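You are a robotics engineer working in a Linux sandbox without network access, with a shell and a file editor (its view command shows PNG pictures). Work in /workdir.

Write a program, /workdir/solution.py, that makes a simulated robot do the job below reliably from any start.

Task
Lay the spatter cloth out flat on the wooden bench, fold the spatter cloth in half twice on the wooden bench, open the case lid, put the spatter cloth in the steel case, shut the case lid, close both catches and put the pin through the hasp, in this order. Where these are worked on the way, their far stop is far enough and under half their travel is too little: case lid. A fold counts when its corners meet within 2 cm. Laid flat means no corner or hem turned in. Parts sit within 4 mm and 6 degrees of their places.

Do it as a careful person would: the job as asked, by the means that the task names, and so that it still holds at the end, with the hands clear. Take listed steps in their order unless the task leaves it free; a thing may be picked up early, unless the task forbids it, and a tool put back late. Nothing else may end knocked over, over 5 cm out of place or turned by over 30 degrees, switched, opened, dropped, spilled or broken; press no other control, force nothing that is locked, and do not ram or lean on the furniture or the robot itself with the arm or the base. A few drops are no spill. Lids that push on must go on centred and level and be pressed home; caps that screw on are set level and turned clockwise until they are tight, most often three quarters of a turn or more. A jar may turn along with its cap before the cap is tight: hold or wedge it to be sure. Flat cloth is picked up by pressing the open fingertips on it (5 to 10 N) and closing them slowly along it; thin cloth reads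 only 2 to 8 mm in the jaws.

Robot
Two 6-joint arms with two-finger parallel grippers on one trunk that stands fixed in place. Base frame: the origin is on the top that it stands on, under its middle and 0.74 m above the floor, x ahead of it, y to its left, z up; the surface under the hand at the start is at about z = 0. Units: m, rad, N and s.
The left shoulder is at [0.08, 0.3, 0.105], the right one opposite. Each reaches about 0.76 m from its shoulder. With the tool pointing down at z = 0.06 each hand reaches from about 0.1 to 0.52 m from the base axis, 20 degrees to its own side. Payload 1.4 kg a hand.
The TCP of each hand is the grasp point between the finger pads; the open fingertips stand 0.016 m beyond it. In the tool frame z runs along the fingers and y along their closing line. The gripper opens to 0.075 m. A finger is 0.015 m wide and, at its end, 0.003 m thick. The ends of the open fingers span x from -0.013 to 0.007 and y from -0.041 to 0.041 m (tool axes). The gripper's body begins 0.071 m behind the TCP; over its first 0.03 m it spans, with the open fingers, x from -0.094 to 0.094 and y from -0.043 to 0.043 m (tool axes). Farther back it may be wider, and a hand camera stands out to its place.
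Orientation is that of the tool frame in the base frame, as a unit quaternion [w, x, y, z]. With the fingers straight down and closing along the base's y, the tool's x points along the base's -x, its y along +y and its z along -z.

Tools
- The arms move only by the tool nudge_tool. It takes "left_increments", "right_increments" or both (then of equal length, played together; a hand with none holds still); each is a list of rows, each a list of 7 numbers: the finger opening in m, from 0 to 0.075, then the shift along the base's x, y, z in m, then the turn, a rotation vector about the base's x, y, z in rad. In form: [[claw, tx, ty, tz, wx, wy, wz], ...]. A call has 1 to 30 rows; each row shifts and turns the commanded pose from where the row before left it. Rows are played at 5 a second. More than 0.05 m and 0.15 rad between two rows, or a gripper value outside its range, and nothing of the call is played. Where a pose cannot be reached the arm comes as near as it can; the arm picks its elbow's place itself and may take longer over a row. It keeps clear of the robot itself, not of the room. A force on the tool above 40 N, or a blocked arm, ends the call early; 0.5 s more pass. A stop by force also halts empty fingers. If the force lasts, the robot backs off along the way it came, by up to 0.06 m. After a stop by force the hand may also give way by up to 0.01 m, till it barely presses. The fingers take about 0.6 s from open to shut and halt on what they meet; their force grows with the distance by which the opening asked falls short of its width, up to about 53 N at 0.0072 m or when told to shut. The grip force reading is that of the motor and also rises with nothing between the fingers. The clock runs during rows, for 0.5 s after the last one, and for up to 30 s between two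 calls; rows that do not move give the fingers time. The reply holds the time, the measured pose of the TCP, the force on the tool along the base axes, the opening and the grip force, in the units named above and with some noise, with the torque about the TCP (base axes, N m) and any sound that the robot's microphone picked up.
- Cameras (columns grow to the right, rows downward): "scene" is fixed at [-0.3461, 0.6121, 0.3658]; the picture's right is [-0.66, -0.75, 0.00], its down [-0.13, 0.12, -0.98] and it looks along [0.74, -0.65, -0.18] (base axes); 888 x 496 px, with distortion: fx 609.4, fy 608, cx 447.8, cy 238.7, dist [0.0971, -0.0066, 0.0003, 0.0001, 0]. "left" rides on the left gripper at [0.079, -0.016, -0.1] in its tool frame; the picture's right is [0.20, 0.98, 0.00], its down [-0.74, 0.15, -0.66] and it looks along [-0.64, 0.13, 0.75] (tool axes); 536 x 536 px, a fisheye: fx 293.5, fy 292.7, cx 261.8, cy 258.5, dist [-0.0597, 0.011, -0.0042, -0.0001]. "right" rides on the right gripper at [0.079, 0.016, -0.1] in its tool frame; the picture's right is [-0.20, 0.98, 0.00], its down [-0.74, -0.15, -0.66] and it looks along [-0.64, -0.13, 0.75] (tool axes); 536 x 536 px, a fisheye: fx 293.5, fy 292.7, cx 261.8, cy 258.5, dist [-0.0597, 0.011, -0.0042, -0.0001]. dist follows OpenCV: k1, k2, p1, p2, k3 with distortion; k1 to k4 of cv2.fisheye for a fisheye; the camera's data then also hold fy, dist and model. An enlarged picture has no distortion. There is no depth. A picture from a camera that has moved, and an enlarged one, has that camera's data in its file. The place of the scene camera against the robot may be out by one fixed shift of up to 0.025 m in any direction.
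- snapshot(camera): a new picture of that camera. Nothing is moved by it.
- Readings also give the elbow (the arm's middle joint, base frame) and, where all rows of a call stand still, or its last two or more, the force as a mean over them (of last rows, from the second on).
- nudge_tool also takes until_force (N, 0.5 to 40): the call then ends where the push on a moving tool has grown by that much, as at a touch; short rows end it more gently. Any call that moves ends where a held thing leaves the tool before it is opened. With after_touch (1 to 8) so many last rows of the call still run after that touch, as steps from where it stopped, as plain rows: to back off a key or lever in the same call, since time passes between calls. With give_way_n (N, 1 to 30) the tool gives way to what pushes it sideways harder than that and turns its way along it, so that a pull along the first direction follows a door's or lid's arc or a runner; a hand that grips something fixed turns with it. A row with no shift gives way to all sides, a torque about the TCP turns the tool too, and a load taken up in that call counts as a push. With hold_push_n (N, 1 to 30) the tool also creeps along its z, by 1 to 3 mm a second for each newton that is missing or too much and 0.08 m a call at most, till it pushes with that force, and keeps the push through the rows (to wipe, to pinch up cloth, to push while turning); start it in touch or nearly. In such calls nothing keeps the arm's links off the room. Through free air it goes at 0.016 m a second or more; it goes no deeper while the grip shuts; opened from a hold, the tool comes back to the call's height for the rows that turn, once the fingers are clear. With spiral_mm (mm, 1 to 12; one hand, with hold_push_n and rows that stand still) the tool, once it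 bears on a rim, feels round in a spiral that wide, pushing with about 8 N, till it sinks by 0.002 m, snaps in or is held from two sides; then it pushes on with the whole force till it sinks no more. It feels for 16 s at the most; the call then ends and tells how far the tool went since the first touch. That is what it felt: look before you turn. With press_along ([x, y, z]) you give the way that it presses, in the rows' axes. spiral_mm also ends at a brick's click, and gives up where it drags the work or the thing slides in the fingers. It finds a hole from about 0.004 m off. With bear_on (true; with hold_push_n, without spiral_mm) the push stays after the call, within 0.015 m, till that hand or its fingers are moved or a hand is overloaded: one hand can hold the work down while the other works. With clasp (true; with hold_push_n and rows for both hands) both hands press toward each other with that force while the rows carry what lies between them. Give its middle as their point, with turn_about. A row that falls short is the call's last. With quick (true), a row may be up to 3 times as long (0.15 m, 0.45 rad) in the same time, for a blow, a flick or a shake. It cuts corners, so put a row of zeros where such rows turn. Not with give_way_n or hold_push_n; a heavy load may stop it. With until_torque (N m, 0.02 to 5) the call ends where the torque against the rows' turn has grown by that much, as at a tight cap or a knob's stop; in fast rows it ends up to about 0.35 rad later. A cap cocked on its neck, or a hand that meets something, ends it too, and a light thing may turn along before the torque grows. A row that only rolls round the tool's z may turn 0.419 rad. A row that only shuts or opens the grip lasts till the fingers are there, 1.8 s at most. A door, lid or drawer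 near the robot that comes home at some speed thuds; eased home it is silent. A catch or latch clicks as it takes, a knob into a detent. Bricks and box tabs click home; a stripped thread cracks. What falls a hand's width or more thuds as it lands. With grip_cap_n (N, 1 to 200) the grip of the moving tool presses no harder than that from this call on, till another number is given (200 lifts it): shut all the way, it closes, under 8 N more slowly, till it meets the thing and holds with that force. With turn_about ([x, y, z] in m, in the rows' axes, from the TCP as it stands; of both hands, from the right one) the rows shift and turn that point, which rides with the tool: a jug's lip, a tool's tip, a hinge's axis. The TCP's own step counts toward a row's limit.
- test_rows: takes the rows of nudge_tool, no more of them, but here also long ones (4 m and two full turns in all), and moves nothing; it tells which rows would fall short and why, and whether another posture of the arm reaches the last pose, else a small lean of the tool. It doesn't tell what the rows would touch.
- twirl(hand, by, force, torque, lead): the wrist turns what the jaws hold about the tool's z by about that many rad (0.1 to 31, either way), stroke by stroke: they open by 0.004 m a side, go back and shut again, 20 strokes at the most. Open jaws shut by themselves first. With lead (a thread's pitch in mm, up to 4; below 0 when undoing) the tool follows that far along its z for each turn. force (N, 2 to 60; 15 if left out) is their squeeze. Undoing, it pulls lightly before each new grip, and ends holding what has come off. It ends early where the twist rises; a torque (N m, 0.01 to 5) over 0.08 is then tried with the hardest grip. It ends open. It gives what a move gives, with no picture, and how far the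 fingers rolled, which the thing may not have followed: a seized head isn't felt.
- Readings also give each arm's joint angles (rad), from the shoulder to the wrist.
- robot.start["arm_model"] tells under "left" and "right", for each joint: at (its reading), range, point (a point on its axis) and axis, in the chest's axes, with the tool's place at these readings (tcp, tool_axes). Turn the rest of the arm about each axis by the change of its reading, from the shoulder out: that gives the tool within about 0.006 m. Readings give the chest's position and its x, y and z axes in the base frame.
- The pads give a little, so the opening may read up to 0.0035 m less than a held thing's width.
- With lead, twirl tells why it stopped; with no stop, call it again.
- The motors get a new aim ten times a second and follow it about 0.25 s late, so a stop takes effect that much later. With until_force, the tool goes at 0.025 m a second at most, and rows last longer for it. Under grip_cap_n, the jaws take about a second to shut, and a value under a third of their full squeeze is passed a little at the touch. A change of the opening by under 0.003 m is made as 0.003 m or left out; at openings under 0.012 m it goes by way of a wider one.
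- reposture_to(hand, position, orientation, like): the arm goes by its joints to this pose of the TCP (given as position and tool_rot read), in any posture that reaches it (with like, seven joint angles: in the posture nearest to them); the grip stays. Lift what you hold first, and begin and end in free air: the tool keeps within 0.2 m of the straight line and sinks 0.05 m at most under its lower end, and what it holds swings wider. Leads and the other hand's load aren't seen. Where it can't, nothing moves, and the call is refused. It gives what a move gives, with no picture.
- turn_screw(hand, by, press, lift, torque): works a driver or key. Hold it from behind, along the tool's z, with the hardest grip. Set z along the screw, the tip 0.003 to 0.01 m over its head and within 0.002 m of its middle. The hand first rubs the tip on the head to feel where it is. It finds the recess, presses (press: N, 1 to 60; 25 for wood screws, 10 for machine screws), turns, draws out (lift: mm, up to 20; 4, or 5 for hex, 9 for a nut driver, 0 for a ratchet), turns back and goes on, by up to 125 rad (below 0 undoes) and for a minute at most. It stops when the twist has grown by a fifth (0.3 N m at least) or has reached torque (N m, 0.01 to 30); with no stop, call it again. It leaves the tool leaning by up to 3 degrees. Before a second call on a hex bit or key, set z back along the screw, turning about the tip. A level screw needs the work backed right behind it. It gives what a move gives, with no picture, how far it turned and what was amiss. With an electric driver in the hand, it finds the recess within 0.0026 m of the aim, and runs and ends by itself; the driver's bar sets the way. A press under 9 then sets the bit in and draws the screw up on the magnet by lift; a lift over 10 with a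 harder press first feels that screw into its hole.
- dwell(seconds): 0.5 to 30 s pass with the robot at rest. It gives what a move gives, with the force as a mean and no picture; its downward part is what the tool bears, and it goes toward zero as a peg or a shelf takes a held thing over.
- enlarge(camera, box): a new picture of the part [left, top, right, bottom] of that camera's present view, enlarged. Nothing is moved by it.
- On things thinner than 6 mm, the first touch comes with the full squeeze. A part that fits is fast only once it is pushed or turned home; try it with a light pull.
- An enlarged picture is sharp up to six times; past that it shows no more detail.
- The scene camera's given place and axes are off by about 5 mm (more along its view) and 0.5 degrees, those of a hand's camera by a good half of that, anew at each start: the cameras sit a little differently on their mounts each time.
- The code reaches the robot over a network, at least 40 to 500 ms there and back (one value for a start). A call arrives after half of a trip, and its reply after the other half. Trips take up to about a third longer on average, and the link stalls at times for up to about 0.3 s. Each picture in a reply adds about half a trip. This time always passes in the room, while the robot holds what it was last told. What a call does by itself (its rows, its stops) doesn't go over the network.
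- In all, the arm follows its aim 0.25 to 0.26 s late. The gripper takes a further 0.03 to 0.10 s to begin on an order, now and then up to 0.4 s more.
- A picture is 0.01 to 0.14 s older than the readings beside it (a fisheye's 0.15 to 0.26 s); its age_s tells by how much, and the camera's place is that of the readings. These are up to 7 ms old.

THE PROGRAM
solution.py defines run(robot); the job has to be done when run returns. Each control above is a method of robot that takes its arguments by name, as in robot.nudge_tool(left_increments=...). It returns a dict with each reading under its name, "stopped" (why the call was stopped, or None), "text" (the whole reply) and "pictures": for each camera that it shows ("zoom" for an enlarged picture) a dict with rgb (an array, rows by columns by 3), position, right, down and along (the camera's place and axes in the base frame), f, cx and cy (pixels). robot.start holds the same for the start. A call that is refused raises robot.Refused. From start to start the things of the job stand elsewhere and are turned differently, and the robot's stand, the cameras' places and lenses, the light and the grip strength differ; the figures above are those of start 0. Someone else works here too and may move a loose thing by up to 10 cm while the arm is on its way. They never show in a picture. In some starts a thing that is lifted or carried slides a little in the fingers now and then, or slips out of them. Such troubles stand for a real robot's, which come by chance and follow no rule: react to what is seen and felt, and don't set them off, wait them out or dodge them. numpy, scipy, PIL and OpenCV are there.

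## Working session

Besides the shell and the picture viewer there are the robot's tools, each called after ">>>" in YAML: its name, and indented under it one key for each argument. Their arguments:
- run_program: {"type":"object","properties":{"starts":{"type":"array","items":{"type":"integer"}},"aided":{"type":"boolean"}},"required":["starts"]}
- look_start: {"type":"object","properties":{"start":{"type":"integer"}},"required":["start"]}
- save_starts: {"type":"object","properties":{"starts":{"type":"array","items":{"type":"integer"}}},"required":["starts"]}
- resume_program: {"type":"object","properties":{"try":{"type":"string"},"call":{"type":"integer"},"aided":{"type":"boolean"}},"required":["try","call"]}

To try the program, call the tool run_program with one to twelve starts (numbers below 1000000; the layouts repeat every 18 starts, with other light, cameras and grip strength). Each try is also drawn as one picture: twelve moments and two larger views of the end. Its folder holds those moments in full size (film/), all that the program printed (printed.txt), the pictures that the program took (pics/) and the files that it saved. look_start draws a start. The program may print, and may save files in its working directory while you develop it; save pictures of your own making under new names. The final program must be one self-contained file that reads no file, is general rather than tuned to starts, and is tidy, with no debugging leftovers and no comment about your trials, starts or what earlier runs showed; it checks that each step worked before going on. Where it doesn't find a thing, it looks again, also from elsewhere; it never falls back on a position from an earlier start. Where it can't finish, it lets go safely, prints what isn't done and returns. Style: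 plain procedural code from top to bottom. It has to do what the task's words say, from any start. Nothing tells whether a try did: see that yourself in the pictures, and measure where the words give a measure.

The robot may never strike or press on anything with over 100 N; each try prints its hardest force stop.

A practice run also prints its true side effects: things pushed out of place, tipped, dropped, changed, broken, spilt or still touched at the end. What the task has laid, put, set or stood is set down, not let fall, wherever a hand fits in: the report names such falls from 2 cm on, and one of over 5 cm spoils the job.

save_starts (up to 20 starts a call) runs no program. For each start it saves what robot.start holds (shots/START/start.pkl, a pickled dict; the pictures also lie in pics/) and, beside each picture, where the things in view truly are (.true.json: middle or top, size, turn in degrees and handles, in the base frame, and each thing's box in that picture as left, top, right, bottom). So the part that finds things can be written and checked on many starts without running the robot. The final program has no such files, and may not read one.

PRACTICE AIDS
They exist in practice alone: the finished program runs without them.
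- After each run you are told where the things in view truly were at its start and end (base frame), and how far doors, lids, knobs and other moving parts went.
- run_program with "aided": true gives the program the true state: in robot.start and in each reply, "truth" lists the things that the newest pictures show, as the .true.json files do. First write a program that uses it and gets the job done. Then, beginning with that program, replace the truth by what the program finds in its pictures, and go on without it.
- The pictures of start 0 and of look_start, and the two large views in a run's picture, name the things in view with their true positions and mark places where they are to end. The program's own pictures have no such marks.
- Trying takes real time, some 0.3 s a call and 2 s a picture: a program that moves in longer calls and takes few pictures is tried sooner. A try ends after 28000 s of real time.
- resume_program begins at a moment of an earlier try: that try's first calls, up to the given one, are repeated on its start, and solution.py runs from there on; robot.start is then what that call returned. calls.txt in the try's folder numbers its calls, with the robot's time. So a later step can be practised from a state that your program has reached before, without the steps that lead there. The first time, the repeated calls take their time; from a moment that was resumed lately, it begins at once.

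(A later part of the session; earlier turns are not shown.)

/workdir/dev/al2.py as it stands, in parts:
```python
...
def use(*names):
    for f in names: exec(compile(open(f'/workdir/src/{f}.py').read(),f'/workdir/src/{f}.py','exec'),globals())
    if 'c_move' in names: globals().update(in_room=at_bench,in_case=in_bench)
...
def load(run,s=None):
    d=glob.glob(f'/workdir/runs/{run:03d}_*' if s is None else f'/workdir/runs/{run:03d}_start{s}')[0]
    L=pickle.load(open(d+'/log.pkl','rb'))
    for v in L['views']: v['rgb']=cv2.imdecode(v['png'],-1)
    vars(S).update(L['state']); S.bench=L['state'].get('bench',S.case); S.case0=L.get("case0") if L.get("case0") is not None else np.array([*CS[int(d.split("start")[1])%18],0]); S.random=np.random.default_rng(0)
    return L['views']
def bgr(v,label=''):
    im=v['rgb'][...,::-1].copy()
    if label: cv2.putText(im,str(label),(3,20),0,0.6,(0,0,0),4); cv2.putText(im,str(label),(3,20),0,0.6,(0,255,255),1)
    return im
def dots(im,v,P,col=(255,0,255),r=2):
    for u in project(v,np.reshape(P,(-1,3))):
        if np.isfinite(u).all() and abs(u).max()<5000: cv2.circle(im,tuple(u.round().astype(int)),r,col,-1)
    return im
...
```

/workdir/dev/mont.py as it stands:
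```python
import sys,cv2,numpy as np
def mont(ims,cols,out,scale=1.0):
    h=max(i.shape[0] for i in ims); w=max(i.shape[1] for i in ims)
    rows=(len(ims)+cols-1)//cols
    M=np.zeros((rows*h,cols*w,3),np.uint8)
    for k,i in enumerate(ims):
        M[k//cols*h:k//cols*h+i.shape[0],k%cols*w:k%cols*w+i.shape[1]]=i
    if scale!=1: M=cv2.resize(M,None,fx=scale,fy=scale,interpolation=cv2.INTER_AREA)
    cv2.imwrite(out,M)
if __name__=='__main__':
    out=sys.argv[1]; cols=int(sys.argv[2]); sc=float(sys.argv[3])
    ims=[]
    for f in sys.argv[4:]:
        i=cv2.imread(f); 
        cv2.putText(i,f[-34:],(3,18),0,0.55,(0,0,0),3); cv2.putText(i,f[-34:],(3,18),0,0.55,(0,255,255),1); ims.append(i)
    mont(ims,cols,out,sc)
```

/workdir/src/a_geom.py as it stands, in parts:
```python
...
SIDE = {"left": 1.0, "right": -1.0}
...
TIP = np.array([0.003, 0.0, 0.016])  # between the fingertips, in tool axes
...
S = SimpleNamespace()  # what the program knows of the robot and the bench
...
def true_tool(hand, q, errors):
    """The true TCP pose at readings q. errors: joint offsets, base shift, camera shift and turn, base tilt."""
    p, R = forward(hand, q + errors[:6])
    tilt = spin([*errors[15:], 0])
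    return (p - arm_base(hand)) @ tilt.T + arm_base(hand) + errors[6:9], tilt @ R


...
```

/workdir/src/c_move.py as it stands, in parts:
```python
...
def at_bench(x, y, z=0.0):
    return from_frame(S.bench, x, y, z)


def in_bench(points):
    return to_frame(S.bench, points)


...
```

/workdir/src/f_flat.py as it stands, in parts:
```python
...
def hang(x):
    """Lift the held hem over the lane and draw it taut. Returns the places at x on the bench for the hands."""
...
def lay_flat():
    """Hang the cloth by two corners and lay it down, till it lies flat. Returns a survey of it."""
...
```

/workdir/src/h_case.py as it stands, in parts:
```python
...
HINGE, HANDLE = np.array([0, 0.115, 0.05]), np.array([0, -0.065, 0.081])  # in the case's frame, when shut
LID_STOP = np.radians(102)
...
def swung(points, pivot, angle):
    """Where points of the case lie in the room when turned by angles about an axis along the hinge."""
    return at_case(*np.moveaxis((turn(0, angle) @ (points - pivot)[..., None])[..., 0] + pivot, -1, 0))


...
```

```bash
cd /workdir && cat > /tmp/m2.py <<'EOF'
exec(open('/workdir/dev/al2.py').read()); use('b_calib','c_move','d_hold','e_see')
import re
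def tc(v): return at_bench(*(np.array(v['truth']['spatter cloth']['own_corners'])-S.case0).T)
for run in (31,32):
  for d in sorted(glob.glob(f'/workdir/runs/{run:03d}_start*')):
    s=int(d.split('start')[1]); V=load(run,s)
    P=[v for v in V if 'ridge1' in v['where'] and v['where'][-1]=='pinch']
    if len(P)<4: continue
    end=[v for v in V if v.get('tag')=='fold1']
    T=open(d+'/log.txt').read(); stop=len(re.findall(r'ridge1/pinch r \d+ .*held',T))
    for v0,v in zip(P[:2],P[2:4]):
        h=v['hand']; c=tc(v); b=in_bench(c); k=np.argsort(-SIDE[h]*b[:,1])[:2]; k=k[np.argsort(b[k,0])]
        tips=[];Rs=[]
        for u in (v0,v):
            p,R=true_tool(h,u['q'],S.errors[h]); tips.append(in_bench(p+R@TIP)); Rs.append(R)
        c0=in_bench(tc(v0)); m=(b-c0)[k]*1000; R=Rs[0]; t=(tips[1]-tips[0])*1000
        out=f"{run}:{s:3d} {h[0]} op{1000*v0['grip']:.0f} len0 {1000*(c0[k[0],0]-tips[0][0]):.0f},{1000*(c0[k[1],0]-tips[0][0]):.0f} ins {1000*SIDE[h]*(c0[k,1].mean()-tips[0][1]):.0f} z{1000*tips[0][2]:+.1f} cam{'out' if R[1,0]*SIDE[h]>0 else 'in '} lean{R[1,2]*SIDE[h]:+.2f} tilt{np.degrees(R[2,1]*np.sign(R[0,1])):+.1f} near {m[0,0]:+3.0f},{m[0,1]:+3.0f} far {m[1,0]:+3.0f},{m[1,1]:+3.0f} tip {t[0]:+.0f},{t[1]:+.0f} stop{stop}"
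        if end:
            e=in_bench(tc(end[0])); dd=(e[k[1]]-e[k[0]])*1000; out+=f' END {dd[0]:+.0f},{dd[1]:+.0f}'
        print(out)
EOF
python3 /tmp/m2.py | sort -k3,3 -s
```

```text
32:  0 l op59 len0 -158,147 ins 17 z+0.3 camout lean-0.16 tilt-0.5 near +34,+15 far -11, -9 tip +1,-3 stop1 END +8,-19
32: 10 l op60 len0 -153,146 ins 16 z+1.9 camout lean-0.25 tilt+0.2 near +20, -1 far -15,-10 tip -2,-4 stop1 END +9,-15
32: 12 l op50 len0 -149,141 ins 19 z+1.9 camout lean-0.30 tilt+0.0 near +11, +5 far -24, +2 tip +3,-5 stop0 END -7,+0
32: 17 l op60 len0 -149,145 ins 16 z+2.7 camout lean-0.01 tilt+0.7 near +17, +5 far -16, +0 tip -4,+3 stop0 END +6,+0
32:  4 l op60 len0 -155,147 ins 18 z+0.6 camout lean-0.26 tilt+0.2 near +26,+10 far -25, -4 tip +1,-1 stop1 END -17,-12
32:  7 l op50 len0 -155,147 ins 18 z+0.7 camout lean-0.35 tilt+0.1 near +20, +8 far -32, +5 tip +10,-14 stop1
31:108 l op50 len0 -151,151 ins 17 z+1.7 camout lean-0.17 tilt+0.3 near +21, +5 far -16, -0 tip -1,+2 stop0 END +13,-3
31:108 r op50 len0 -150,149 ins 17 z+3.1 camin  lean+0.06 tilt+0.7 near +18, +2 far -24, -2 tip -4,+3 stop0 END +7,-3
31:112 l op50 len0 -154,151 ins 20 z+2.5 camout lean-0.22 tilt+0.6 near +23, +7 far -19, -2 tip -2,-2 stop0 END +7,-5
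31:112 r op50 len0 -144,147 ins 16 z+5.0 camin  lean+0.09 tilt+0.7 near +11, +0 far -25, -2 tip -5,+3 stop0 END +2,-8
31:116 l op50 len0 -151,149 ins 18 z+0.5 camout lean-0.01 tilt+0.2 near +27, +4 far -16, -1 tip -1,+2 stop0 END +6,+2
31:116 r op50 len0 -152,149 ins 15 z+1.6 camout lean-0.10 tilt+0.9 near +29, -6 far -20, -3 tip +5,-2 stop0 END +9,-4
31:118 l op50 len0 -153,152 ins 17 z+1.4 camout lean-0.26 tilt+0.2 near +23, +5 far -20,-10 tip -1,-1 stop0 END +12,-15
31:118 r op50 len0 -151,148 ins 16 z+2.7 camin  lean+0.09 tilt+0.3 near +11, +1 far -45,-10 tip +4,-0 stop0 END -6,-14
32:112 l op50 len0 -150,147 ins 17 z+2.9 camout lean-0.26 tilt+0.5 near +21, +4 far -14, -4 tip -1,-3 stop0 END +9,+11
32:112 r op50 len0 -155,147 ins 16 z+5.7 camin  lean+0.09 tilt+1.0 near +45, -6 far -26, -4 tip -0,+2 stop0 END +54,-24
32:118 l op50 len0 -152,147 ins 16 z+2.4 camout lean-0.20 tilt+0.6 near +29,+12 far -19, +3 tip -0,-1 stop0 END -20,-22
32:118 r op50 len0 -153,145 ins 17 z+3.0 camin  lean+0.04 tilt+1.1 near  +6,+11 far -19, +2 tip -3,+2 stop0 END +11,-10
31:115 l op60 len0 -148,148 ins 18 z-0.0 camout lean-0.35 tilt+0.2 near +27, +9 far -19, -2 tip +1,-9 stop0 END +1,-2
31:115 r op60 len0 -149,151 ins 17 z-0.9 camin  lean+0.05 tilt+0.9 near +18, +0 far -21, -4 tip -5,+3 stop0 END +6,+2
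32:108 l op60 len0 -155,150 ins 19 z+1.9 camout lean-0.16 tilt+0.5 near +32, +7 far -16, -9 tip -2,+1 stop0 END +9,-16
32:108 r op60 len0 -146,139 ins 16 z+3.3 camin  lean+0.11 tilt+0.5 near +25, -3 far -36,-11 tip -4,+3 stop0 END -13,-25
32:  0 r op60 len0 -151,150 ins 17 z+2.4 camin  lean+0.11 tilt+0.7 near +11, +9 far -35,-12 tip -3,+3 stop1 END -14,-39
32: 10 r op60 len0 -150,144 ins 17 z+1.0 camin  lean+0.10 tilt-0.3 near +38, -6 far -32,-10 tip +0,+2 stop1 END -9,-23
32: 12 r op50 len0 -153,143 ins 16 z-0.1 camin  lean+0.06 tilt+0.8 near +14, -4 far -14, +2 tip +2,-0 stop0 END +9,-1
32: 17 r op60 len0 -154,147 ins 15 z+2.3 camout lean-0.14 tilt+0.6 near +21, -3 far -20, -1 tip -4,-0 stop0 END +7,-2
32:  4 r op60 len0 -152,147 ins 16 z-0.1 camin  lean+0.05 tilt+0.6 near +13, +2 far -35, -6 tip +5,+1 stop1 END -34,-15
32:  7 r op50 len0 -152,146 ins 16 z+1.6 camin  lean+0.11 tilt+1.0 near  +9, +1 far +10, +7 tip -6,+4 stop1
```

```bash
cd /workdir && cat > /tmp/m3.py <<'EOF'
exec(open('/workdir/dev/al2.py').read()); use('b_calib','c_move','d_hold','e_see')
import re
def tc(v): return in_bench(at_bench(*(np.array(v['truth']['spatter cloth']['own_corners'])-S.case0).T))
for run in (31,32):
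  for d in sorted(glob.glob(f'/workdir/runs/{run:03d}_start*')):
    s=int(d.split('start')[1]); V=load(run,s)
    P=[v for v in V if 'ridge1' in v['where'] and v['where'][-1]=='pinch']
    end=[v for v in V if v.get('tag')=='fold1']
    if len(P)<4 or not end: continue
    b=tc(P[0]); ks=[]
    for h in SIDE:
        k=np.argsort(-SIDE[h]*b[:,1])[:2]; ks.append(k[np.argsort(b[k,0])])
    W=[v for v in V if 'ridge1' in v['where'] and 'pinch' not in v['where'] and v.get('hand') and v['call']>P[-1]['call']]+end
    print(f'{run}:{s:3d}',' | '.join(' '.join(','.join(f'{x:.0f}' for x in 1000*(tc(v)[k[1]]-tc(v)[k[0]])) for k in ks) for v in W))
EOF
python3 /tmp/m3.py
```

```text
31:108 30,1,7 10,-2,-1 | 28,1,7 11,-2,-1 | 14,-3,1 11,-1,2 | 14,-3,1 11,-1,2 | 13,-4,1 7,-3,2 | 13,-4,1 7,-3,2 | 13,-3,1 7,-3,2 | 13,-3,1 7,-3,2 | 13,-3,1 7,-3,2
31:112 22,-2,7 3,-11,-5 | 22,-2,7 3,-11,-5 | 10,-4,1 4,-9,3 | 10,-4,1 4,-9,3 | 7,-4,1 2,-8,3 | 7,-4,1 2,-8,3 | 7,-5,1 2,-8,3 | 7,-5,1 2,-8,3 | 7,-5,1 2,-8,3
31:115 45,-4,14 1,1,-1 | 45,-4,14 2,1,-1 | 3,-2,1 11,2,0 | 3,-2,1 11,2,0 | 1,-2,2 7,2,1 | 1,-2,2 7,2,1 | 1,-2,2 6,2,1 | 1,-2,2 6,2,1 | 1,-2,2 6,2,1
31:116 19,1,4 1,-3,-4 | 18,1,4 1,-3,-4 | 30,8,13 9,-4,0 | 30,8,13 9,-4,0 | 7,3,2 9,-3,1 | 7,3,2 9,-3,1 | 6,2,2 9,-4,1 | 6,2,2 9,-4,1 | 6,2,2 9,-4,1
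31:118 19,-13,2 17,-15,13 | 19,-13,1 21,-15,13 | 13,-15,2 -3,-14,0 | 13,-15,2 -3,-14,0 | 12,-15,2 -6,-13,0 | 12,-15,2 -6,-13,0 | 12,-15,2 -6,-14,0 | 12,-15,2 -6,-14,0 | 12,-15,2 -6,-14,0
32:  0 18,-15,5 15,-23,31 | 19,-22,1 7,-31,2 | 8,-20,1 -14,-40,0 | 8,-19,3 -14,-39,0 | 8,-19,3 -14,-39,0
32: 10 14,-16,6 6,-24,17 | 10,-14,2 -6,-20,-3 | 9,-15,2 -10,-22,-10 | 9,-15,2 -9,-22,-10 | 9,-15,2 -9,-23,-10
32:108 15,-8,3 2,-23,12 | 36,-17,0 -10,-24,-3 | 10,-17,2 -14,-24,-13 | 9,-16,2 -13,-23,-11 | 9,-16,2 -13,-25,-12
32:112 16,11,2 42,-25,-16 | 30,8,0 74,-29,0 | 8,11,1 53,-25,-11 | 9,11,1 54,-24,-12 | 9,11,1 54,-24,-11
32:118 31,-13,19 22,0,-6 | -18,-27,2 17,-6,0 | -20,-22,2 11,-9,0 | -20,-22,2 11,-10,0 | -20,-22,2 11,-10,0
32: 12 24,2,20 14,-3,-8 | -9,2,2 20,-2,0 | -9,1,2 10,0,5 | -8,-1,2 10,-1,5 | -7,0,2 9,-1,5
32: 17 16,1,4 -0,2,-3 | 12,-2,1 13,-2,0 | 5,0,2 7,-2,1 | 6,0,2 8,-2,1 | 6,0,2 7,-2,1
32:  4 20,-18,20 16,-12,36 | -15,-14,2 -25,-15,-9 | -17,-13,2 -33,-15,-8 | -17,-12,2 -34,-15,-8 | -17,-12,2 -34,-15,-8
```

```bash
cd /workdir
python3 - <<'EOF'
import re,glob,numpy as np
rows=[]
for d in sorted(glob.glob('/workdir/runs/028_*')+glob.glob('/workdir/runs/03[12]_*')):
    try: L=open(d+'/log.txt').read().split('\n')
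    except: continue
    for a,b in zip(L,L[1:]):
        if 'STATE flat' in a and 'flat?' in b:
            m=re.search(r'STATE flat (\S+) (\S+)',a); x=b.split('flat? ')[1].split()
            if float(x[0])>.9: rows.append((float(x[0]),d[-12:].replace('_start',':'),m[1],m[2],(np.array(eval(x[1]))*1000).round().astype(int),(np.array(eval(x[2]))*1000).round().astype(int),re.search(r'mm (.*)',a)[1]))
for r in sorted(rows,key=lambda r:r[0]): print(*r)
EOF
cat dev/sum.py dev/v26.py dev/v28.py
```

```text
0.9011 s/032:8 0.92 0.027 [258 268 302 304] [388 409] [261.0,306.0,261.0,305.0,388.0,409.0]
0.9187 032:116 0.94 0.024 [269 280 292 296] [404 400] [277.0,298.0,274.0,301.0,405.0,406.0]
0.9349 028:121 0.96 0.019 [266 300 299 299] [405 418] [304.0,300.0,273.0,299.0,425.0,406.0]
0.9403 032:115 0.93 0.019 [284 307 287 302] [418 417] [294.0,297.0,289.0,304.0,419.0,418.0]
0.9619 031:110 0.95 0.041 [272 284 291 303] [406 407] [264.0,295.0,277.0,280.0,406.0,380.0]
0.9629 028:111 0.96 0.018 [287 290 304 304] [422 415] [289.0,305.0,292.0,308.0,423.0,420.0]
0.9684 028:120 0.99 0.017 [290 306 286 301] [422 415] [290.0,302.0,302.0,299.0,425.0,419.0]
0.9707 031:116 0.99 0.019 [296 293 298 302] [422 419] [300.0,301.0,291.0,304.0,423.0,423.0]
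0.9728 028:117 0.98 0.017 [292 302 289 296] [424 410] [297.0,293.0,296.0,305.0,431.0,411.0]
0.9781 /032:12 0.98 0.016 [286 300 291 302] [420 414] [290.0,296.0,288.0,305.0,421.0,413.0]
0.9796 /032:10 0.98 0.017 [288 305 290 301] [423 415] [299.0,294.0,296.0,306.0,429.0,417.0]
0.9805 031:115 0.98 0.015 [292 302 300 300] [426 419] [296.0,300.0,298.0,303.0,424.0,422.0]
0.981 /032:17 0.99 0.018 [289 306 299 301] [427 419] [294.0,301.0,298.0,305.0,424.0,424.0]
0.9815 028:110 0.97 0.019 [279 311 298 303] [420 423] [271.0,300.0,294.0,305.0,405.0,422.0]
0.9828 028:116 1 0.012 [290 304 302 300] [428 417] [300.0,302.0,301.0,305.0,430.0,424.0]
0.9841 028:112 0.96 0.019 [287 304 304 301] [426 420] [290.0,302.0,299.0,305.0,425.0,421.0]
0.9849 s/032:4 0.98 0.011 [296 299 296 299] [423 419] [302.0,299.0,297.0,305.0,427.0,424.0]
0.9893 032:112 0.98 0.018 [290 308 303 301] [428 423] [297.0,302.0,292.0,307.0,423.0,424.0]
0.9943 028:121 0.99 0.018 [293 298 300 300] [424 419] [292.0,304.0,296.0,295.0,420.0,420.0]
0.9945 028:108 0.99 0.017 [298 303 289 299] [430 411] [306.0,292.0,293.0,306.0,432.0,414.0]
0.9945 028:109 0.98 0.012 [289 302 296 301] [425 416] [294.0,301.0,289.0,304.0,424.0,416.0]
0.9987 028:115 0.98 0.011 [297 296 300 307] [431 417] [304.0,295.0,295.0,304.0,427.0,420.0]
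1.001 032:118 1 0.012 [297 302 299 302] [428 421] [299.0,300.0,298.0,305.0,427.0,423.0]
1.003 028:118 1 0.009 [299 300 304 302] [431 421] [304.0,304.0,298.0,305.0,432.0,424.0]
1.007 031:112 1 0.017 [302 306 285 305] [433 415] [305.0,291.0,295.0,306.0,431.0,415.0]
1.008 s/032:7 0.99 0.013 [298 304 299 300] [426 424] [302.0,298.0,302.0,302.0,427.0,424.0]
1.009 s/032:0 1 0.012 [304 294 303 303] [427 424] [306.0,301.0,297.0,305.0,431.0,424.0]
1.01 028:111 1 0.01 [299 300 305 303] [426 428] [301.0,301.0,304.0,302.0,431.0,424.0]
1.014 028:112 1 0.013 [287 307 307 302] [424 427] [294.0,299.0,298.0,299.0,429.0,413.0]
1.016 031:118 0.99 0.013 [303 303 300 308] [434 425] [305.0,299.0,301.0,306.0,432.0,424.0]
1.018 031:108 1 0.012 [303 305 299 304] [428 428] [303.0,299.0,300.0,304.0,428.0,425.0]
1.02 032:108 1 0.018 [305 307 287 303] [431 419] [305.0,286.0,293.0,304.0,429.0,411.0]
import sys,re,glob
run=int(sys.argv[1])
ss=sys.argv[2:] or [d.split('start')[1] for d in sorted(glob.glob(f'/workdir/runs/{run:03d}_*'))]
for s in ss:
    out=[]
    for l in open(f'/workdir/runs/{run:03d}_start{s}/log.txt'):
        m=re.match(r'\[(\d+) t=(\d+) w=\d+\] (\S.*)',l)
        if not m: continue
        c,t,x=m.groups(); w=x.split()
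        if w[0]=='STATE':
            pairs=[int(float(a)) for a in x.split('pairs mm ')[1].strip('[]').split(',')]
            if w[1]=='flat': out.append(f'\n  t{t} FLAT {w[2]}')
            elif w[1]=='fold1': out.append(f'F1{sorted(pairs)[:2]}')
            elif w[1] in('fold2','stowed'): out.append(f'{w[1]}[{max(pairs)}]')
            else: out.append(f'{w[1][0]}{w[2]}')
        elif w[0] in('LAY','SWAP','FAILED'): out.append(w[0])
        elif w[0]=='turn': out.append('T%.1f'%float(w[1]))
        elif w[0]=='drag': out.append('d')
        elif w[0]=='bottom': out.append('b%.1f'%(1000*float(w[1])))
    print('==',s,''.join(' '+o for o in out).replace('\n',' |'))
exec(open('/workdir/dev/al2.py').read()); use('b_calib','c_move','d_hold','e_see')
# tagged states: v26.py RUN TAGS(comma) COLS NMAX starts
run=int(sys.argv[1]); tags=sys.argv[2].split(','); cols=int(sys.argv[3]); nmax=int(sys.argv[4]); ims=[]; W=int(1900/cols)
ss=sys.argv[5:] or [d.split('start')[1] for d in sorted(glob.glob(f'/workdir/runs/{run:03d}_*'))]
for s in map(int,ss):
    V=load(run,s); n={t:0 for t in tags}
    for i,v in enumerate(V):
        if v.get('tag') in tags and n[v['tag']]<nmax:
            n[v['tag']]+=1
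            both=[u for u in V[max(i-2,0):i+1] if u.get('hand')=='right' and u['where'][-1]=='look_over' and u['where'][-2]==v['where'][-2]]
            C=at_bench(*(np.array(v['truth']['spatter cloth']['own_corners'])-S.case0).T); m=at_bench(*(np.array(v['truth']['spatter cloth']['centre'])*[1,1,0]-S.case0))
            u=max(both,key=lambda u:sample(u,unhidden(u),square(m,.25,9)[None]).sum()-30*size(u['eye'][:2]-m[:2]))
            h=float(os.environ.get('H',.18)); z=float(os.environ.get('Z',.004)); l=in_bench(m); g=np.linspace(h,-h,W); P=at_bench(l[0]+g[:,None],l[1]+g,z)
            im=sample(u,u['rgb'],P)[...,::-1].astype(np.uint8).copy()
            for k,c in enumerate(C):
                c2=in_bench(u['eye']+(c-u['eye'])*(z-u['eye'][2])/(c[2]-u['eye'][2])); p=(int((h-(c2[1]-l[1]))/2/h*W),int((h-(c2[0]-l[0]))/2/h*W))
                cv2.circle(im,p,2,(255,0,0),-1); cv2.putText(im,f'{k}:{c[2]*1000:.0f}',p,0,0.45,(255,0,0),1)
            lab=f"s{s} v{i} {v['tag']} top{v['truth']['spatter cloth']['top_z']}"
            cv2.putText(im,lab,(5,20),0,0.6,(0,0,0),4); cv2.putText(im,lab,(5,20),0,0.6,(255,255,255),1); ims.append(im)
mont(ims,cols,'/workdir/dev/a.png',1.0)
exec(open('/workdir/dev/al2.py').read()); use('b_calib','c_move','d_hold','e_see')
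# v28 cols WHERE run:start ... like v27, tolerant
cols=int(sys.argv[1]); W=int(1900/cols); ims=[]
for a in sys.argv[3:]:
    run,s=map(int,a.split(':')); V=load(run,s); k=0
    for i,v in enumerate(V):
        if set(sys.argv[2].split(','))&set(v['where']+[v.get('tag')]) and not set(os.environ.get('NOT','-').split(','))&set(v['where']+[v.get('hand') or 'scene']):
            k+=1
            if not int(os.environ.get('FROM',0))<k<=int(os.environ.get('N',99)): continue
            im=bgr(v); t=v['truth'].get('spatter cloth'); C=np.array(t['own_corners'])
            if v.get('hand'):
                dots(im,v,at_bench(*(C-S.case0).T),(255,0,0),2); im=im[0:400,70:470] if v.get('model')=='fisheye' else im
            else:
                X=(np.array(t['centre'])-v['position'])@np.array([v['right'],v['down'],v['along']]).T; u=(X[:2]/X[2]*v['f']+[v['cx'],v['cy']]).astype(int); h=int(os.environ.get('H',110))
                im=im[max(u[1]-h-10,0):u[1]+h-10,max(u[0]-h,0):u[0]+h]
            im=cv2.resize(im,(W,W),interpolation=cv2.INTER_CUBIC); cv2.putText(im,f"s{s} {i} {(v.get('hand') or '')[:1]} {v['where'][-1][:6]} {1000*v.get('grip',0):.1f}",(3,20),0,.55,(0,255,255),2); ims.append(im)
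    ims+=[np.zeros((W,W,3),np.uint8)]*(-len(ims)%cols)
mont(ims,cols,'/workdir/dev/a.png',1.0)
```

```bash
cd /workdir && grep -h -E "lid up|\] lid |locate" runs/028_start*/log.txt | cut -c1-170; cat src/b_calib.py | sed -n 1,117p
```

```text
[360 t=634 w=1350]     locate_case/park/travel l 1 tip [-0.1074,0.2267,0.1716] F [1.2,0.4,1.0] w 0.0748 0 
[361 t=637 w=1353]     locate_case/look_over/travel r 7 tip [-0.0188,-0.0829,0.1931] F [-3.0,-2.5,-3.5] w 0.0751 0 
[362 t=637 w=1355]   view 95 right open_lid/locate_case/look_over [[-0.073,-0.182,0.002],[-0.076,-0.183,0.001],[-0.091,-0.256,0.01],[-0.064,-0.223,0.006]] 0.25 0.053
[363 t=639 w=1357]     locate_case/look_over/travel r 6 tip [0.0268,-0.1009,0.1389] F [0.6,0.8,0.0] w 0.0751 0.1 
[364 t=639 w=1359]   view 96 right open_lid/locate_case/look_over [[-0.073,-0.182,0.002],[-0.076,-0.183,0.001],[-0.091,-0.256,0.01],[-0.064,-0.223,0.006]] 0.25 0.053
[364 t=639 w=1359] locate [-0.0004,-0.0019,-0.0089] [0.0023,0.0036,0.0053] 274 [0.37,0.095,0.004] 0
[377 t=662 w=1391] lid True [-0.0029,-0.0051,0.0044] 99.9
[383 t=673 w=1406] lid up? 1 101.7
[466 t=837 w=1817] lid True [0.0035,0.0014,0.0048] -0
[472 t=850 w=1833] lid up? 0 -0
[473 t=851 w=1834]     locate_case/park/travel l 1 tip [-0.1079,0.2265,0.173] F [0.4,0.6,2.3] w 0.0751 0.2 
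[474 t=854 w=1837]     locate_case/look_over/travel r 11 tip [-0.0105,-0.0473,0.1537] F [1.9,1.6,1.4] w 0.0748 0.1 
[475 t=854 w=1839]   view 131 right shut_lid/locate_case/look_over [[0.043,-0.047,0.005],[-0.017,0.092,0.005],[-0.035,0.081,0.01],[0.073,0.065,0.005]] 0.21 0.05
[476 t=857 w=1842]     locate_case/look_over/travel r 9 tip [-0.0278,-0.1575,0.2343] F [0.4,0.3,1.1] w 0.0748 0 
[477 t=857 w=1843]   view 132 right shut_lid/locate_case/look_over [[0.043,-0.047,0.005],[-0.017,0.092,0.005],[-0.035,0.081,0.01],[0.073,0.065,0.005]] 0.21 0.05
[477 t=857 w=1843] locate [0.0006,0.0,0.0048] [0.0014,0.002,0.0034] 230 [0.37,0.095,0.004] 0
[545 t=963 w=1976]     locate_case/park/travel l 1 tip [-0.106,0.2262,0.1717] F [1.2,0.1,0.0] w 0.0745 0 
[546 t=966 w=1979]     locate_case/look_over/travel r 10 tip [-0.007,-0.0752,0.1773] F [0.6,0.0,0.5] w 0.0745 0 
[547 t=966 w=1981]   view 145 right pin_the_hasp/locate_case/look_over [[0.043,-0.047,0.005],[-0.017,0.092,0.005],[-0.035,0.081,0.01],[0.073,0.065,0.005]] 0.21 0.05
[548 t=969 w=1984]     locate_case/look_over/travel r 9 tip [-0.0018,-0.1642,0.2091] F [2.6,0.8,1.6] w 0.0745 0.1 
[549 t=969 w=1985]   view 146 right pin_the_hasp/locate_case/look_over [[0.043,-0.047,0.005],[-0.017,0.092,0.005],[-0.035,0.081,0.01],[0.073,0.065,0.005]] 0.21 0.05
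[549 t=969 w=1985] locate [-0.0001,0.002,0.0025] [0.002,0.0032,0.0063] 217 [0.37,0.095,0.004] 0
[280 t=585 w=1170]     locate_case/park/travel l 1 tip [-0.0533,0.2255,0.1741] F [-0.5,-0.4,-0.2] w 0.0749 0.1 
[281 t=587 w=1173]     locate_case/look_over/travel r 6 tip [-0.0051,-0.1162,0.2303] F [-2.9,-0.8,-2.4] w 0.0749 0 
[282 t=587 w=1174]   view 85 right open_lid/locate_case/look_over [[-0.038,-0.16,0.001],[0.0,-0.23,0.001],[-0.02,-0.204,0.055],[-0.038,-0.175,0.028]] 0.26 0.055
[283 t=590 w=1177]     locate_case/look_over/travel r 4 tip [-0.0517,-0.0425,0.1866] F [-1.2,-1.1,-1.0] w 0.0749 0.1 
[284 t=590 w=1179]   view 86 right open_lid/locate_case/look_over [[-0.038,-0.16,0.001],[0.0,-0.23,0.001],[-0.02,-0.204,0.055],[-0.038,-0.175,0.028]] 0.26 0.055
[284 t=590 w=1179] locate [-0.001,-0.0009,-0.0022] [0.0026,0.0041,0.0138] 245 [0.32,0.095,0.004] 0
[297 t=616 w=1210] lid True [-0.0011,-0.0043,0.0047] 101.1
[303 t=630 w=1227] lid up? 1 101.7
[347 t=727 w=1464] lid True [-0.0034,-0.0017,0.0005] -0
[353 t=742 w=1481] lid up? 0 -0
[354 t=744 w=1482]     locate_case/park/travel l 1 tip [-0.0545,0.225,0.176] F [0.4,0.5,1.6] w 0.0749 0 
[355 t=748 w=1485]     locate_case/look_over/travel r 13 tip [-0.0277,-0.064,0.2135] F [-2.6,-1.1,-1.8] w 0.0749 0.1 
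[356 t=748 w=1487]   view 108 right shut_lid/locate_case/look_over [[0.005,-0.016,0.008],[-0.024,0.072,0.005],[-0.061,0.082,0.009],[0.086,0.054,0.012]] 0.24 0.05
[357 t=752 w=1490]     locate_case/look_over/travel r 11 tip [0.0376,-0.1544,0.1942] F [0.2,0.1,0.2] w 0.0749 0.1 
[358 t=752 w=1492]   view 109 right shut_lid/locate_case/look_over [[0.005,-0.016,0.008],[-0.024,0.072,0.005],[-0.061,0.082,0.009],[0.086,0.054,0.012]] 0.24 0.05
[358 t=752 w=1492] locate [0.001,-0.0003,0.0019] [0.0013,0.002,0.0032] 226 [0.32,0.095,0.004] 0
[400 t=826 w=1580]     locate_case/park/travel l 1 tip [-0.0534,0.2253,0.1758] F [0.5,0.3,0.2] w 0.0749 0 
[401 t=832 w=1586]     locate_case/look_over/travel r 24 tip [0.0078,-0.0842,0.1838] F [-1.6,-0.8,-0.8] w 0.0749 0.2 
[402 t=832 w=1588]   view 118 right pin_the_hasp/locate_case/look_over [[0.005,-0.016,0.008],[-0.024,0.072,0.005],[-0.061,0.082,0.009],[0.086,0.054,0.012]] 0.24 0.05
[403 t=836 w=1592]     locate_case/look_over/travel r 9 tip [0.0362,-0.1376,0.1825] F [2.0,-0.4,0.5] w 0.0749 0 
[404 t=836 w=1593]   view 119 right pin_the_hasp/locate_case/look_over [[0.005,-0.016,0.008],[-0.024,0.072,0.005],[-0.061,0.082,0.009],[0.086,0.054,0.012]] 0.24 0.05
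[404 t=836 w=1594] locate [-0.0004,0.0006,0.0007] [0.0014,0.0021,0.0034] 236 [0.32,0.095,0.004] 0
[412 t=849 w=1610]     locate_case/park/travel l 1 tip [-0.0535,0.2254,0.1742] F [-1.7,-0.2,-1.1] w 0.0749 0.1 
[413 t=852 w=1613]     locate_case/look_over/travel r 8 tip [-0.0198,-0.0508,0.1799] F [-2.0,-1.9,-1.5] w 0.0749 0.1 
[414 t=852 w=1614]   view 123 right pin_the_hasp/locate_case/look_over [[0.005,-0.016,0.008],[-0.024,0.072,0.005],[-0.061,0.082,0.009],[0.086,0.054,0.012]] 0.24 0.05
[415 t=855 w=1618]     locate_case/look_over/travel r 8 tip [-0.0122,-0.1855,0.2544] F [1.9,-0.1,1.5] w 0.0749 0 
[416 t=855 w=1619]   view 124 right pin_the_hasp/locate_case/look_over [[0.005,-0.016,0.008],[-0.024,0.072,0.005],[-0.061,0.082,0.009],[0.086,0.054,0.012]] 0.24 0.05
[416 t=855 w=1619] locate [-0.0014,0.0006,0.0031] [0.0026,0.0037,0.0049] 223 [0.32,0.095,0.004] 0
[505 t=904 w=1834]     locate_case/park/travel l 1 tip [-0.1054,0.2749,0.1672] F [0.1,-0.1,-1.7] w 0.075 0.1 
[506 t=906 w=1836]     locate_case/look_over/travel r 6 tip [-0.0454,-0.1512,0.2632] F [-1.6,-0.3,-0.8] w 0.0746 0.1 
[507 t=906 w=1838]   view 134 right open_lid/locate_case/look_over [[-0.102,-0.177,0.006],[-0.09,-0.182,0.007],[-0.051,-0.191,0.018],[-0.093,-0.199,0.026]] 0.26 0.035
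[508 t=908 w=1840]     locate_case/look_over/travel r 7 tip [-0.0534,-0.0513,0.1906] F [-0.3,-1.6,-0.3] w 0.0746 0.1 
[509 t=908 w=1842]   view 135 right open_lid/locate_case/look_over [[-0.102,-0.177,0.006],[-0.09,-0.182,0.007],[-0.051,-0.191,0.018],[-0.093,-0.199,0.026]] 0.26 0.035
[509 t=908 w=1842] locate [0.0007,0.0011,-0.0029] [0.003,0.004,0.0073] 238 [0.37,0.045,0.004] 0
[524 t=932 w=1870] lid True [-0.0023,-0.0022,-0.0013] 102
[530 t=940 w=1881] lid up? 1 102
[580 t=1021 w=2093] lid True [-0.0012,-0.0017,0.0089] -0
[586 t=1032 w=2109] lid up? 0 -0
[587 t=1034 w=2110]     locate_case/park/travel l 1 tip [-0.1057,0.2745,0.1696] F [0.6,0.1,1.4] w 0.0746 0.1 
[588 t=1039 w=2116]     locate_case/look_over/travel r 22 tip [-0.0519,-0.122,0.2673] F [-0.6,-0.1,-2.8] w 0.075 0 
[589 t=1039 w=2117]   view 157 right shut_lid/locate_case/look_over [[-0.035,0.066,0.007],[-0.03,0.066,0.005],[-0.021,0.101,0.016],[-0.076,0.044,0.013]] 0.22 0.05
[590 t=1041 w=2120]     locate_case/look_over/travel r 6 tip [-0.0552,-0.0267,0.2] F [-1.6,-2.4,-1.6] w 0.075 0 
[591 t=1041 w=2122]   view 158 right shut_lid/locate_case/look_over [[-0.035,0.066,0.007],[-0.03,0.066,0.005],[-0.021,0.101,0.016],[-0.076,0.044,0.013]] 0.22 0.05
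[591 t=1041 w=2122] locate [0.001,-0.0007,-0.0006] [0.0023,0.0031,0.0047] 263 [0.37,0.045,0.004] 0
[309 t=529 w=1167]     locate_case/park/travel l 1 tip [-0.1523,0.2794,0.1789] F [-0.3,-0.7,-0.5] w 0.075 0.1 
[310 t=532 w=1174]     locate_case/look_over/travel r 14 tip [-0.0726,0.004,0.1723] F [0.6,1.9,1.2] w 0.075 0 
[311 t=532 w=1176]   view 88 right open_lid/locate_case/look_over [[-0.137,-0.188,0.001],[-0.124,-0.197,0.001],[-0.11,-0.286,0.017],[-0.119,-0.245,0.017]] 0.24 0.048
[312 t=535 w=1179]     locate_case/look_over/travel r 6 tip [-0.0447,-0.1116,0.2368] F [-2.4,-0.4,-3.0] w 0.075 0 
[313 t=535 w=1181]   view 89 right open_lid/locate_case/look_over [[-0.137,-0.188,0.001],[-0.124,-0.197,0.001],[-0.11,-0.286,0.017],[-0.119,-0.245,0.017]] 0.24 0.048
[313 t=535 w=1181] locate [0.0001,-0.0004,0.0015] [0.0017,0.0038,0.007] 224 [0.42,0.045,0.004] 0
[327 t=559 w=1214] lid True [-0.0015,-0.0022,0.005] 99.2
[333 t=569 w=1227] lid up? 1 102
[381 t=648 w=1433] lid True [-0.0006,0.0019,0.0] -0
[387 t=659 w=1447] lid up? 0 -0
[388 t=661 w=1449]     locate_case/park/travel l 1 tip [-0.1522,0.2811,0.1799] F [-0.4,-0.3,0.4] w 0.075 0.1 
[389 t=664 w=1452]     locate_case/look_over/travel r 13 tip [-0.002,-0.0662,0.1677] F [-4.2,-1.5,-2.5] w 0.075 0.1 
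[390 t=664 w=1453]   view 111 right shut_lid/locate_case/look_over [[-0.062,0.084,0.005],[-0.046,0.057,0.005],[-0.041,0.076,0.019],[-0.055,0.088,0.01]] 0.22 0.049
[391 t=667 w=1456]     locate_case/look_over/travel r 8 tip [-0.0138,-0.1772,0.2201] F [1.2,-1.0,0.6] w 0.075 0.1 
[392 t=667 w=1458]   view 112 right shut_lid/locate_case/look_over [[-0.062,0.084,0.005],[-0.046,0.057,0.005],[-0.041,0.076,0.019],[-0.055,0.088,0.01]] 0.22 0.049
[392 t=667 w=1458] locate [-0.0012,0.0023,-0.0041] [0.0012,0.0016,0.0028] 238 [0.42,0.045,0.004] 0
[265 t=455 w=966]     locate_case/park/travel l 1 tip [-0.0536,0.1766,0.1726] F [0.8,-1.0,0.6] w 0.075 0.1 
[266 t=457 w=967]     locate_case/look_over/travel r 6 tip [0.0132,-0.0962,0.1844] F [-3.2,-2.3,-1.3] w 0.075 0 
[267 t=457 w=969]   view 76 right open_lid/locate_case/look_over [[-0.066,-0.201,0.001],[-0.046,-0.191,0.001],[-0.048,-0.212,0.022],[-0.057,-0.239,0.019]] 0.25 0.051
[268 t=459 w=971]     locate_case/look_over/travel r 8 tip [0.0346,-0.1691,0.2181] F [1.3,0.8,0.7] w 0.075 0.1 
[269 t=459 w=973]   view 77 right open_lid/locate_case/look_over [[-0.066,-0.201,0.001],[-0.046,-0.191,0.001],[-0.048,-0.212,0.022],[-0.057,-0.239,0.019]] 0.25 0.051
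[269 t=459 w=973] locate [-0.0024,0.0043,-0.0022] [0.0032,0.007,0.0136] 222 [0.32,0.145,0.004] 0
[282 t=482 w=1000] lid True [-0.0006,-0.0051,0.0025] 102
[288 t=493 w=1013] lid up? 0 -0
[289 t=494 w=1015]     locate_case/park/travel l 1 tip [-0.052,0.1754,0.176] F [-0.4,0.9,0.9] w 0.075 0 
[290 t=499 w=1018]     locate_case/look_over/travel r 15 tip [-0.0064,-0.0726,0.1602] F [-2.9,-2.9,-1.7] w 0.075 0 
[291 t=499 w=1020]   view 82 right open_lid/locate_case/look_over [[-0.066,-0.201,0.001],[-0.046,-0.191,0.001],[-0.048,-0.212,0.022],[-0.057,-0.239,0.019]] 0.25 0.051
[292 t=501 w=1023]     locate_case/look_over/travel r 8 tip [0.0051,-0.1937,0.2097] F [2.6,0.0,1.2] w 0.075 0 
[293 t=501 w=1025]   view 83 right open_lid/locate_case/look_over [[-0.066,-0.201,0.001],[-0.046,-0.191,0.001],[-0.048,-0.212,0.022],[-0.057,-0.239,0.019]] 0.25 0.051
[293 t=501 w=1025] locate [0.001,-0.002,0.0032] [0.0018,0.0037,0.0083] 229 [0.32,0.145,0.004] 0
[302 t=520 w=1050] lid True [0.0014,-0.0039,0.0026] 102
[308 t=532 w=1064] lid up? 0 -0
[309 t=533 w=1065]     locate_case/park/travel l 1 tip [-0.0516,0.1747,0.1744] F [0.6,1.2,1.8] w 0.075 0.1 
[310 t=537 w=1069]     locate_case/look_over/travel r 16 tip [-0.0811,-0.0757,0.2548] F [-0.2,-1.4,-1.9] w 0.075 0 
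[311 t=537 w=1071]   view 88 right open_lid/locate_case/look_over [[-0.066,-0.201,0.001],[-0.046,-0.191,0.001],[-0.048,-0.212,0.022],[-0.057,-0.239,0.019]] 0.25 0.051
[312 t=543 w=1077]     locate_case/look_over/travel r 27 tip [-0.0769,-0.0643,0.1927] F [0.4,0.9,0.7] w 0.075 0 
[313 t=543 w=1079]   view 89 right open_lid/locate_case/look_over [[-0.066,-0.201,0.001],[-0.046,-0.191,0.001],[-0.048,-0.212,0.022],[-0.057,-0.239,0.019]] 0.25 0.051
[313 t=543 w=1079] locate [0.0001,-0.002,-0.0052] [0.0028,0.0039,0.0057] 221 [0.32,0.145,0.004] 0
[323 t=563 w=1103] lid True [0.0007,-0.0008,0.0038] 102
[329 t=576 w=1119] lid up? 0 -0


# ---------------------------------------------------------------- finding the case and the arms' errors

CASE_HALF, CASE_TOP = 0.112, 0.054
ERROR_SPREAD = np.r_[np.radians([0.4, 0.7, 0.9, 2.5, 1.8, 2.3]), 0.012, 0.005, 0.005,
                     [0.003] * 3, np.radians([0.3, 0.3, 0.3, 0.3, 0.9])]


def blobs(mask, least=1):
    """The connected parts of a mask, largest first."""
    _, labels, stats, _ = cv2.connectedComponentsWithStats(mask.astype(np.uint8))
    area = stats[1:, cv2.CC_STAT_AREA]
    return [labels == k + 1 for k in np.argsort(-area) if area[k] >= least]


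def outline(mask):
    return max(cv2.findContours(mask.astype(np.uint8), cv2.RETR_EXTERNAL, cv2.CHAIN_APPROX_NONE)[0], key=len)[:, 0]


def greenness(rgb):
    rgb = rgb.astype(np.float32)
    return (rgb[..., 1] - rgb[..., 0]) / (rgb.mean(-1) + 20)


def case_mask(view):
    parts = blobs(cv2.GaussianBlur(greenness(view["rgb"]), (0, 0), 1) > 0.14, 1500)
    return parts[0] if parts else None


def case_outline(view):
    """Camera rays along the line where the green case stands out against the wood."""
    mask = case_mask(view)
    if mask is None:
        return np.zeros((0, 3))
    line = outline(mask).astype(float)
    along = unit(np.roll(line, -5, 0) - np.roll(line, 5, 0))[::4]
    line, out = line[::4], along[:, ::-1] * [-1, 1]
    steps = np.arange(-4, 5.01, 0.5)
    probes = (line[:, None] + out[:, None] * steps[:, None])[..., ::-1].transpose(2, 0, 1)
    red, green = (map_coordinates(view["rgb"][..., k].astype(float), probes, order=1) for k in (0, 1))
    tint = green - red
    inside, outside = tint[:, :3].mean(1), tint[:, -3:].mean(1)
    good = (inside > 4 + 0.1 * green[:, 1]) & (outside < -3 - 0.06 * red[:, -2])
    good &= size(line - [view["cx"], view["cy"]]) < 275
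    share = np.clip((tint[good] - outside[good, None]) / (inside - outside)[good, None], 0, 1)
    return to_rays(view, line[good] + out[good] * (steps[0] + 0.5 * (share.sum(1, keepdims=True) - 0.5)))


def outline_miss(eye, directions, case):
    """The angle by which each ray passes outside the shut case at (x, y, yaw)."""
    R = turn(2, case[2])
    half = np.array([CASE_HALF, CASE_HALF, CASE_TOP / 2])
    eye, directions = (eye - [case[0], case[1], half[2]]) @ R, directions @ R
    planes = []
    for i, j, k in ((0, 1, 2), (1, 2, 0), (2, 0, 1)):
        for a, b in ((1, 1), (1, -1), (-1, 1), (-1, -1)):
            if (a * eye[i] > half[i]) != (b * eye[j] > half[j]):
                normal = np.zeros(3)
                normal[i], normal[j] = a * abs(b * half[j] - eye[j]), b * abs(a * half[i] - eye[i])
                planes.append(unit(normal))
    return (directions @ np.transpose(planes)).max(1)


def outline_misses(case, lines):
    return np.concatenate([outline_miss(eye, directions, case) for eye, directions in lines])


def fingertip_pixels(views):
    """The two open fingertips: the top ends of what is dark in every picture of one hand."""
    bright = np.percentile([v["rgb"].max(-1) for v in views], 80, axis=0).astype(np.float32)
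    view = dict(views[0])
    view["eye"], view["axes"] = true_camera(view["hand"], view["q"], 0 * ERROR_SPREAD)
    p, R = forward(view["hand"], view["q"])
    found = []
    for side in (-1, 1):
        tip = np.array([0.0065, side * 0.0395, 0.016])
        u, v = project(view, p + R @ tip).astype(int) - 25
        window = cv2.resize(bright[v:v + 50, u:u + 50], None, fx=4, fy=4, interpolation=cv2.INTER_CUBIC)
        dark = blobs(window < (np.median(window[:40]) + np.percentile(window[-40:], 15)) / 2)
        if dark:
            rows, columns = np.nonzero(dark[0])
            top = columns[rows < rows.min() + 8].mean(), rows.min()
            found.append((tip, (np.array(top) + 0.5) / 4 - 0.5 + [u, v]))
    return found


def fit_errors(views, case, rest):
    """Both arms' errors and the case's place, from its outline in all views. rest: the joints at the start."""
    lines = [case_outline(v) for v in views]
    views = [(v, line) for v, line in zip(views, lines) if len(line) > 15]
    tips = {h: fingertip_pixels([v for v, _ in views if v["hand"] == h]) for h in SIDE}

    def misses(x, scale):
        out = []
        for hand, errors in zip(SIDE, x[3:].reshape(2, -1)):
            own = [(v, line) for v, line in views if v["hand"] == hand]
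            eyes, axes = true_camera(hand, np.array([v["q"] for v, _ in own]), errors)
            for (_, line), eye, A in zip(own, eyes, axes):
                miss = outline_miss(eye, line @ A.T, x[:3]) / scale
                out.append(np.sign(miss) * np.sqrt(np.log1p(miss ** 2) * 16 / len(line)))
            view = dict(own[0][0], eye=eyes[0], axes=axes[0])
            p, R = true_tool(hand, view["q"], errors)
            out += [(project(view, p + R @ tip) - pixel) / 0.7 for tip, pixel in tips[hand]]
            out += [errors / ERROR_SPREAD, (true_tool(hand, rest[hand], errors)[0] - forward(hand, rest[hand])[0]) / 0.004]
        return np.concatenate(out)

    x = np.r_[case, 0 * ERROR_SPREAD, 0 * ERROR_SPREAD]
    for scale in (0.04, 0.01, 0.003):
        x = least_squares(misses, x, x_scale=np.r_[0.02, 0.02, 0.05, ERROR_SPREAD, ERROR_SPREAD], args=(scale,),
                          max_nfev=15).x
    errors = dict(zip(SIDE, x[3:].reshape(2, -1)))
    left_over = []
    for v, line in views:
        eye, A = true_camera(v["hand"], v["q"], errors[v["hand"]])
        left_over.append(np.median(abs(outline_miss(eye, line @ A.T, x[:3]))))
    return x[:3], errors, np.array(left_over)
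```

```bash
cd /workdir && cat > /tmp/l1.py <<'EOF'
exec(open('/workdir/dev/al2.py').read()); use('b_calib','c_move','d_hold','e_see','f_flat','h_case')
ims=[]
for s in (108,109,111,115,116):
    for v in load(28,s):
        if 'lid_is_up' in v['where']:
            S.case=v['case']
            x, y = np.meshgrid(np.linspace(-0.08, 0.08, 5), np.linspace(-0.1, -0.03, 4))
            spots = swung(np.stack([x, y, 0 * x + 0.05], -1), HINGE, -LID_STOP)
            ims.append(dots(bgr(v,f"{s} {v['truth']['case lid']['now']}"),v,spots)[:400])
mont(ims,5,'/workdir/dev/a.png',.7)
EOF
python3 /tmp/l1.py
```

```text
(no output)
```

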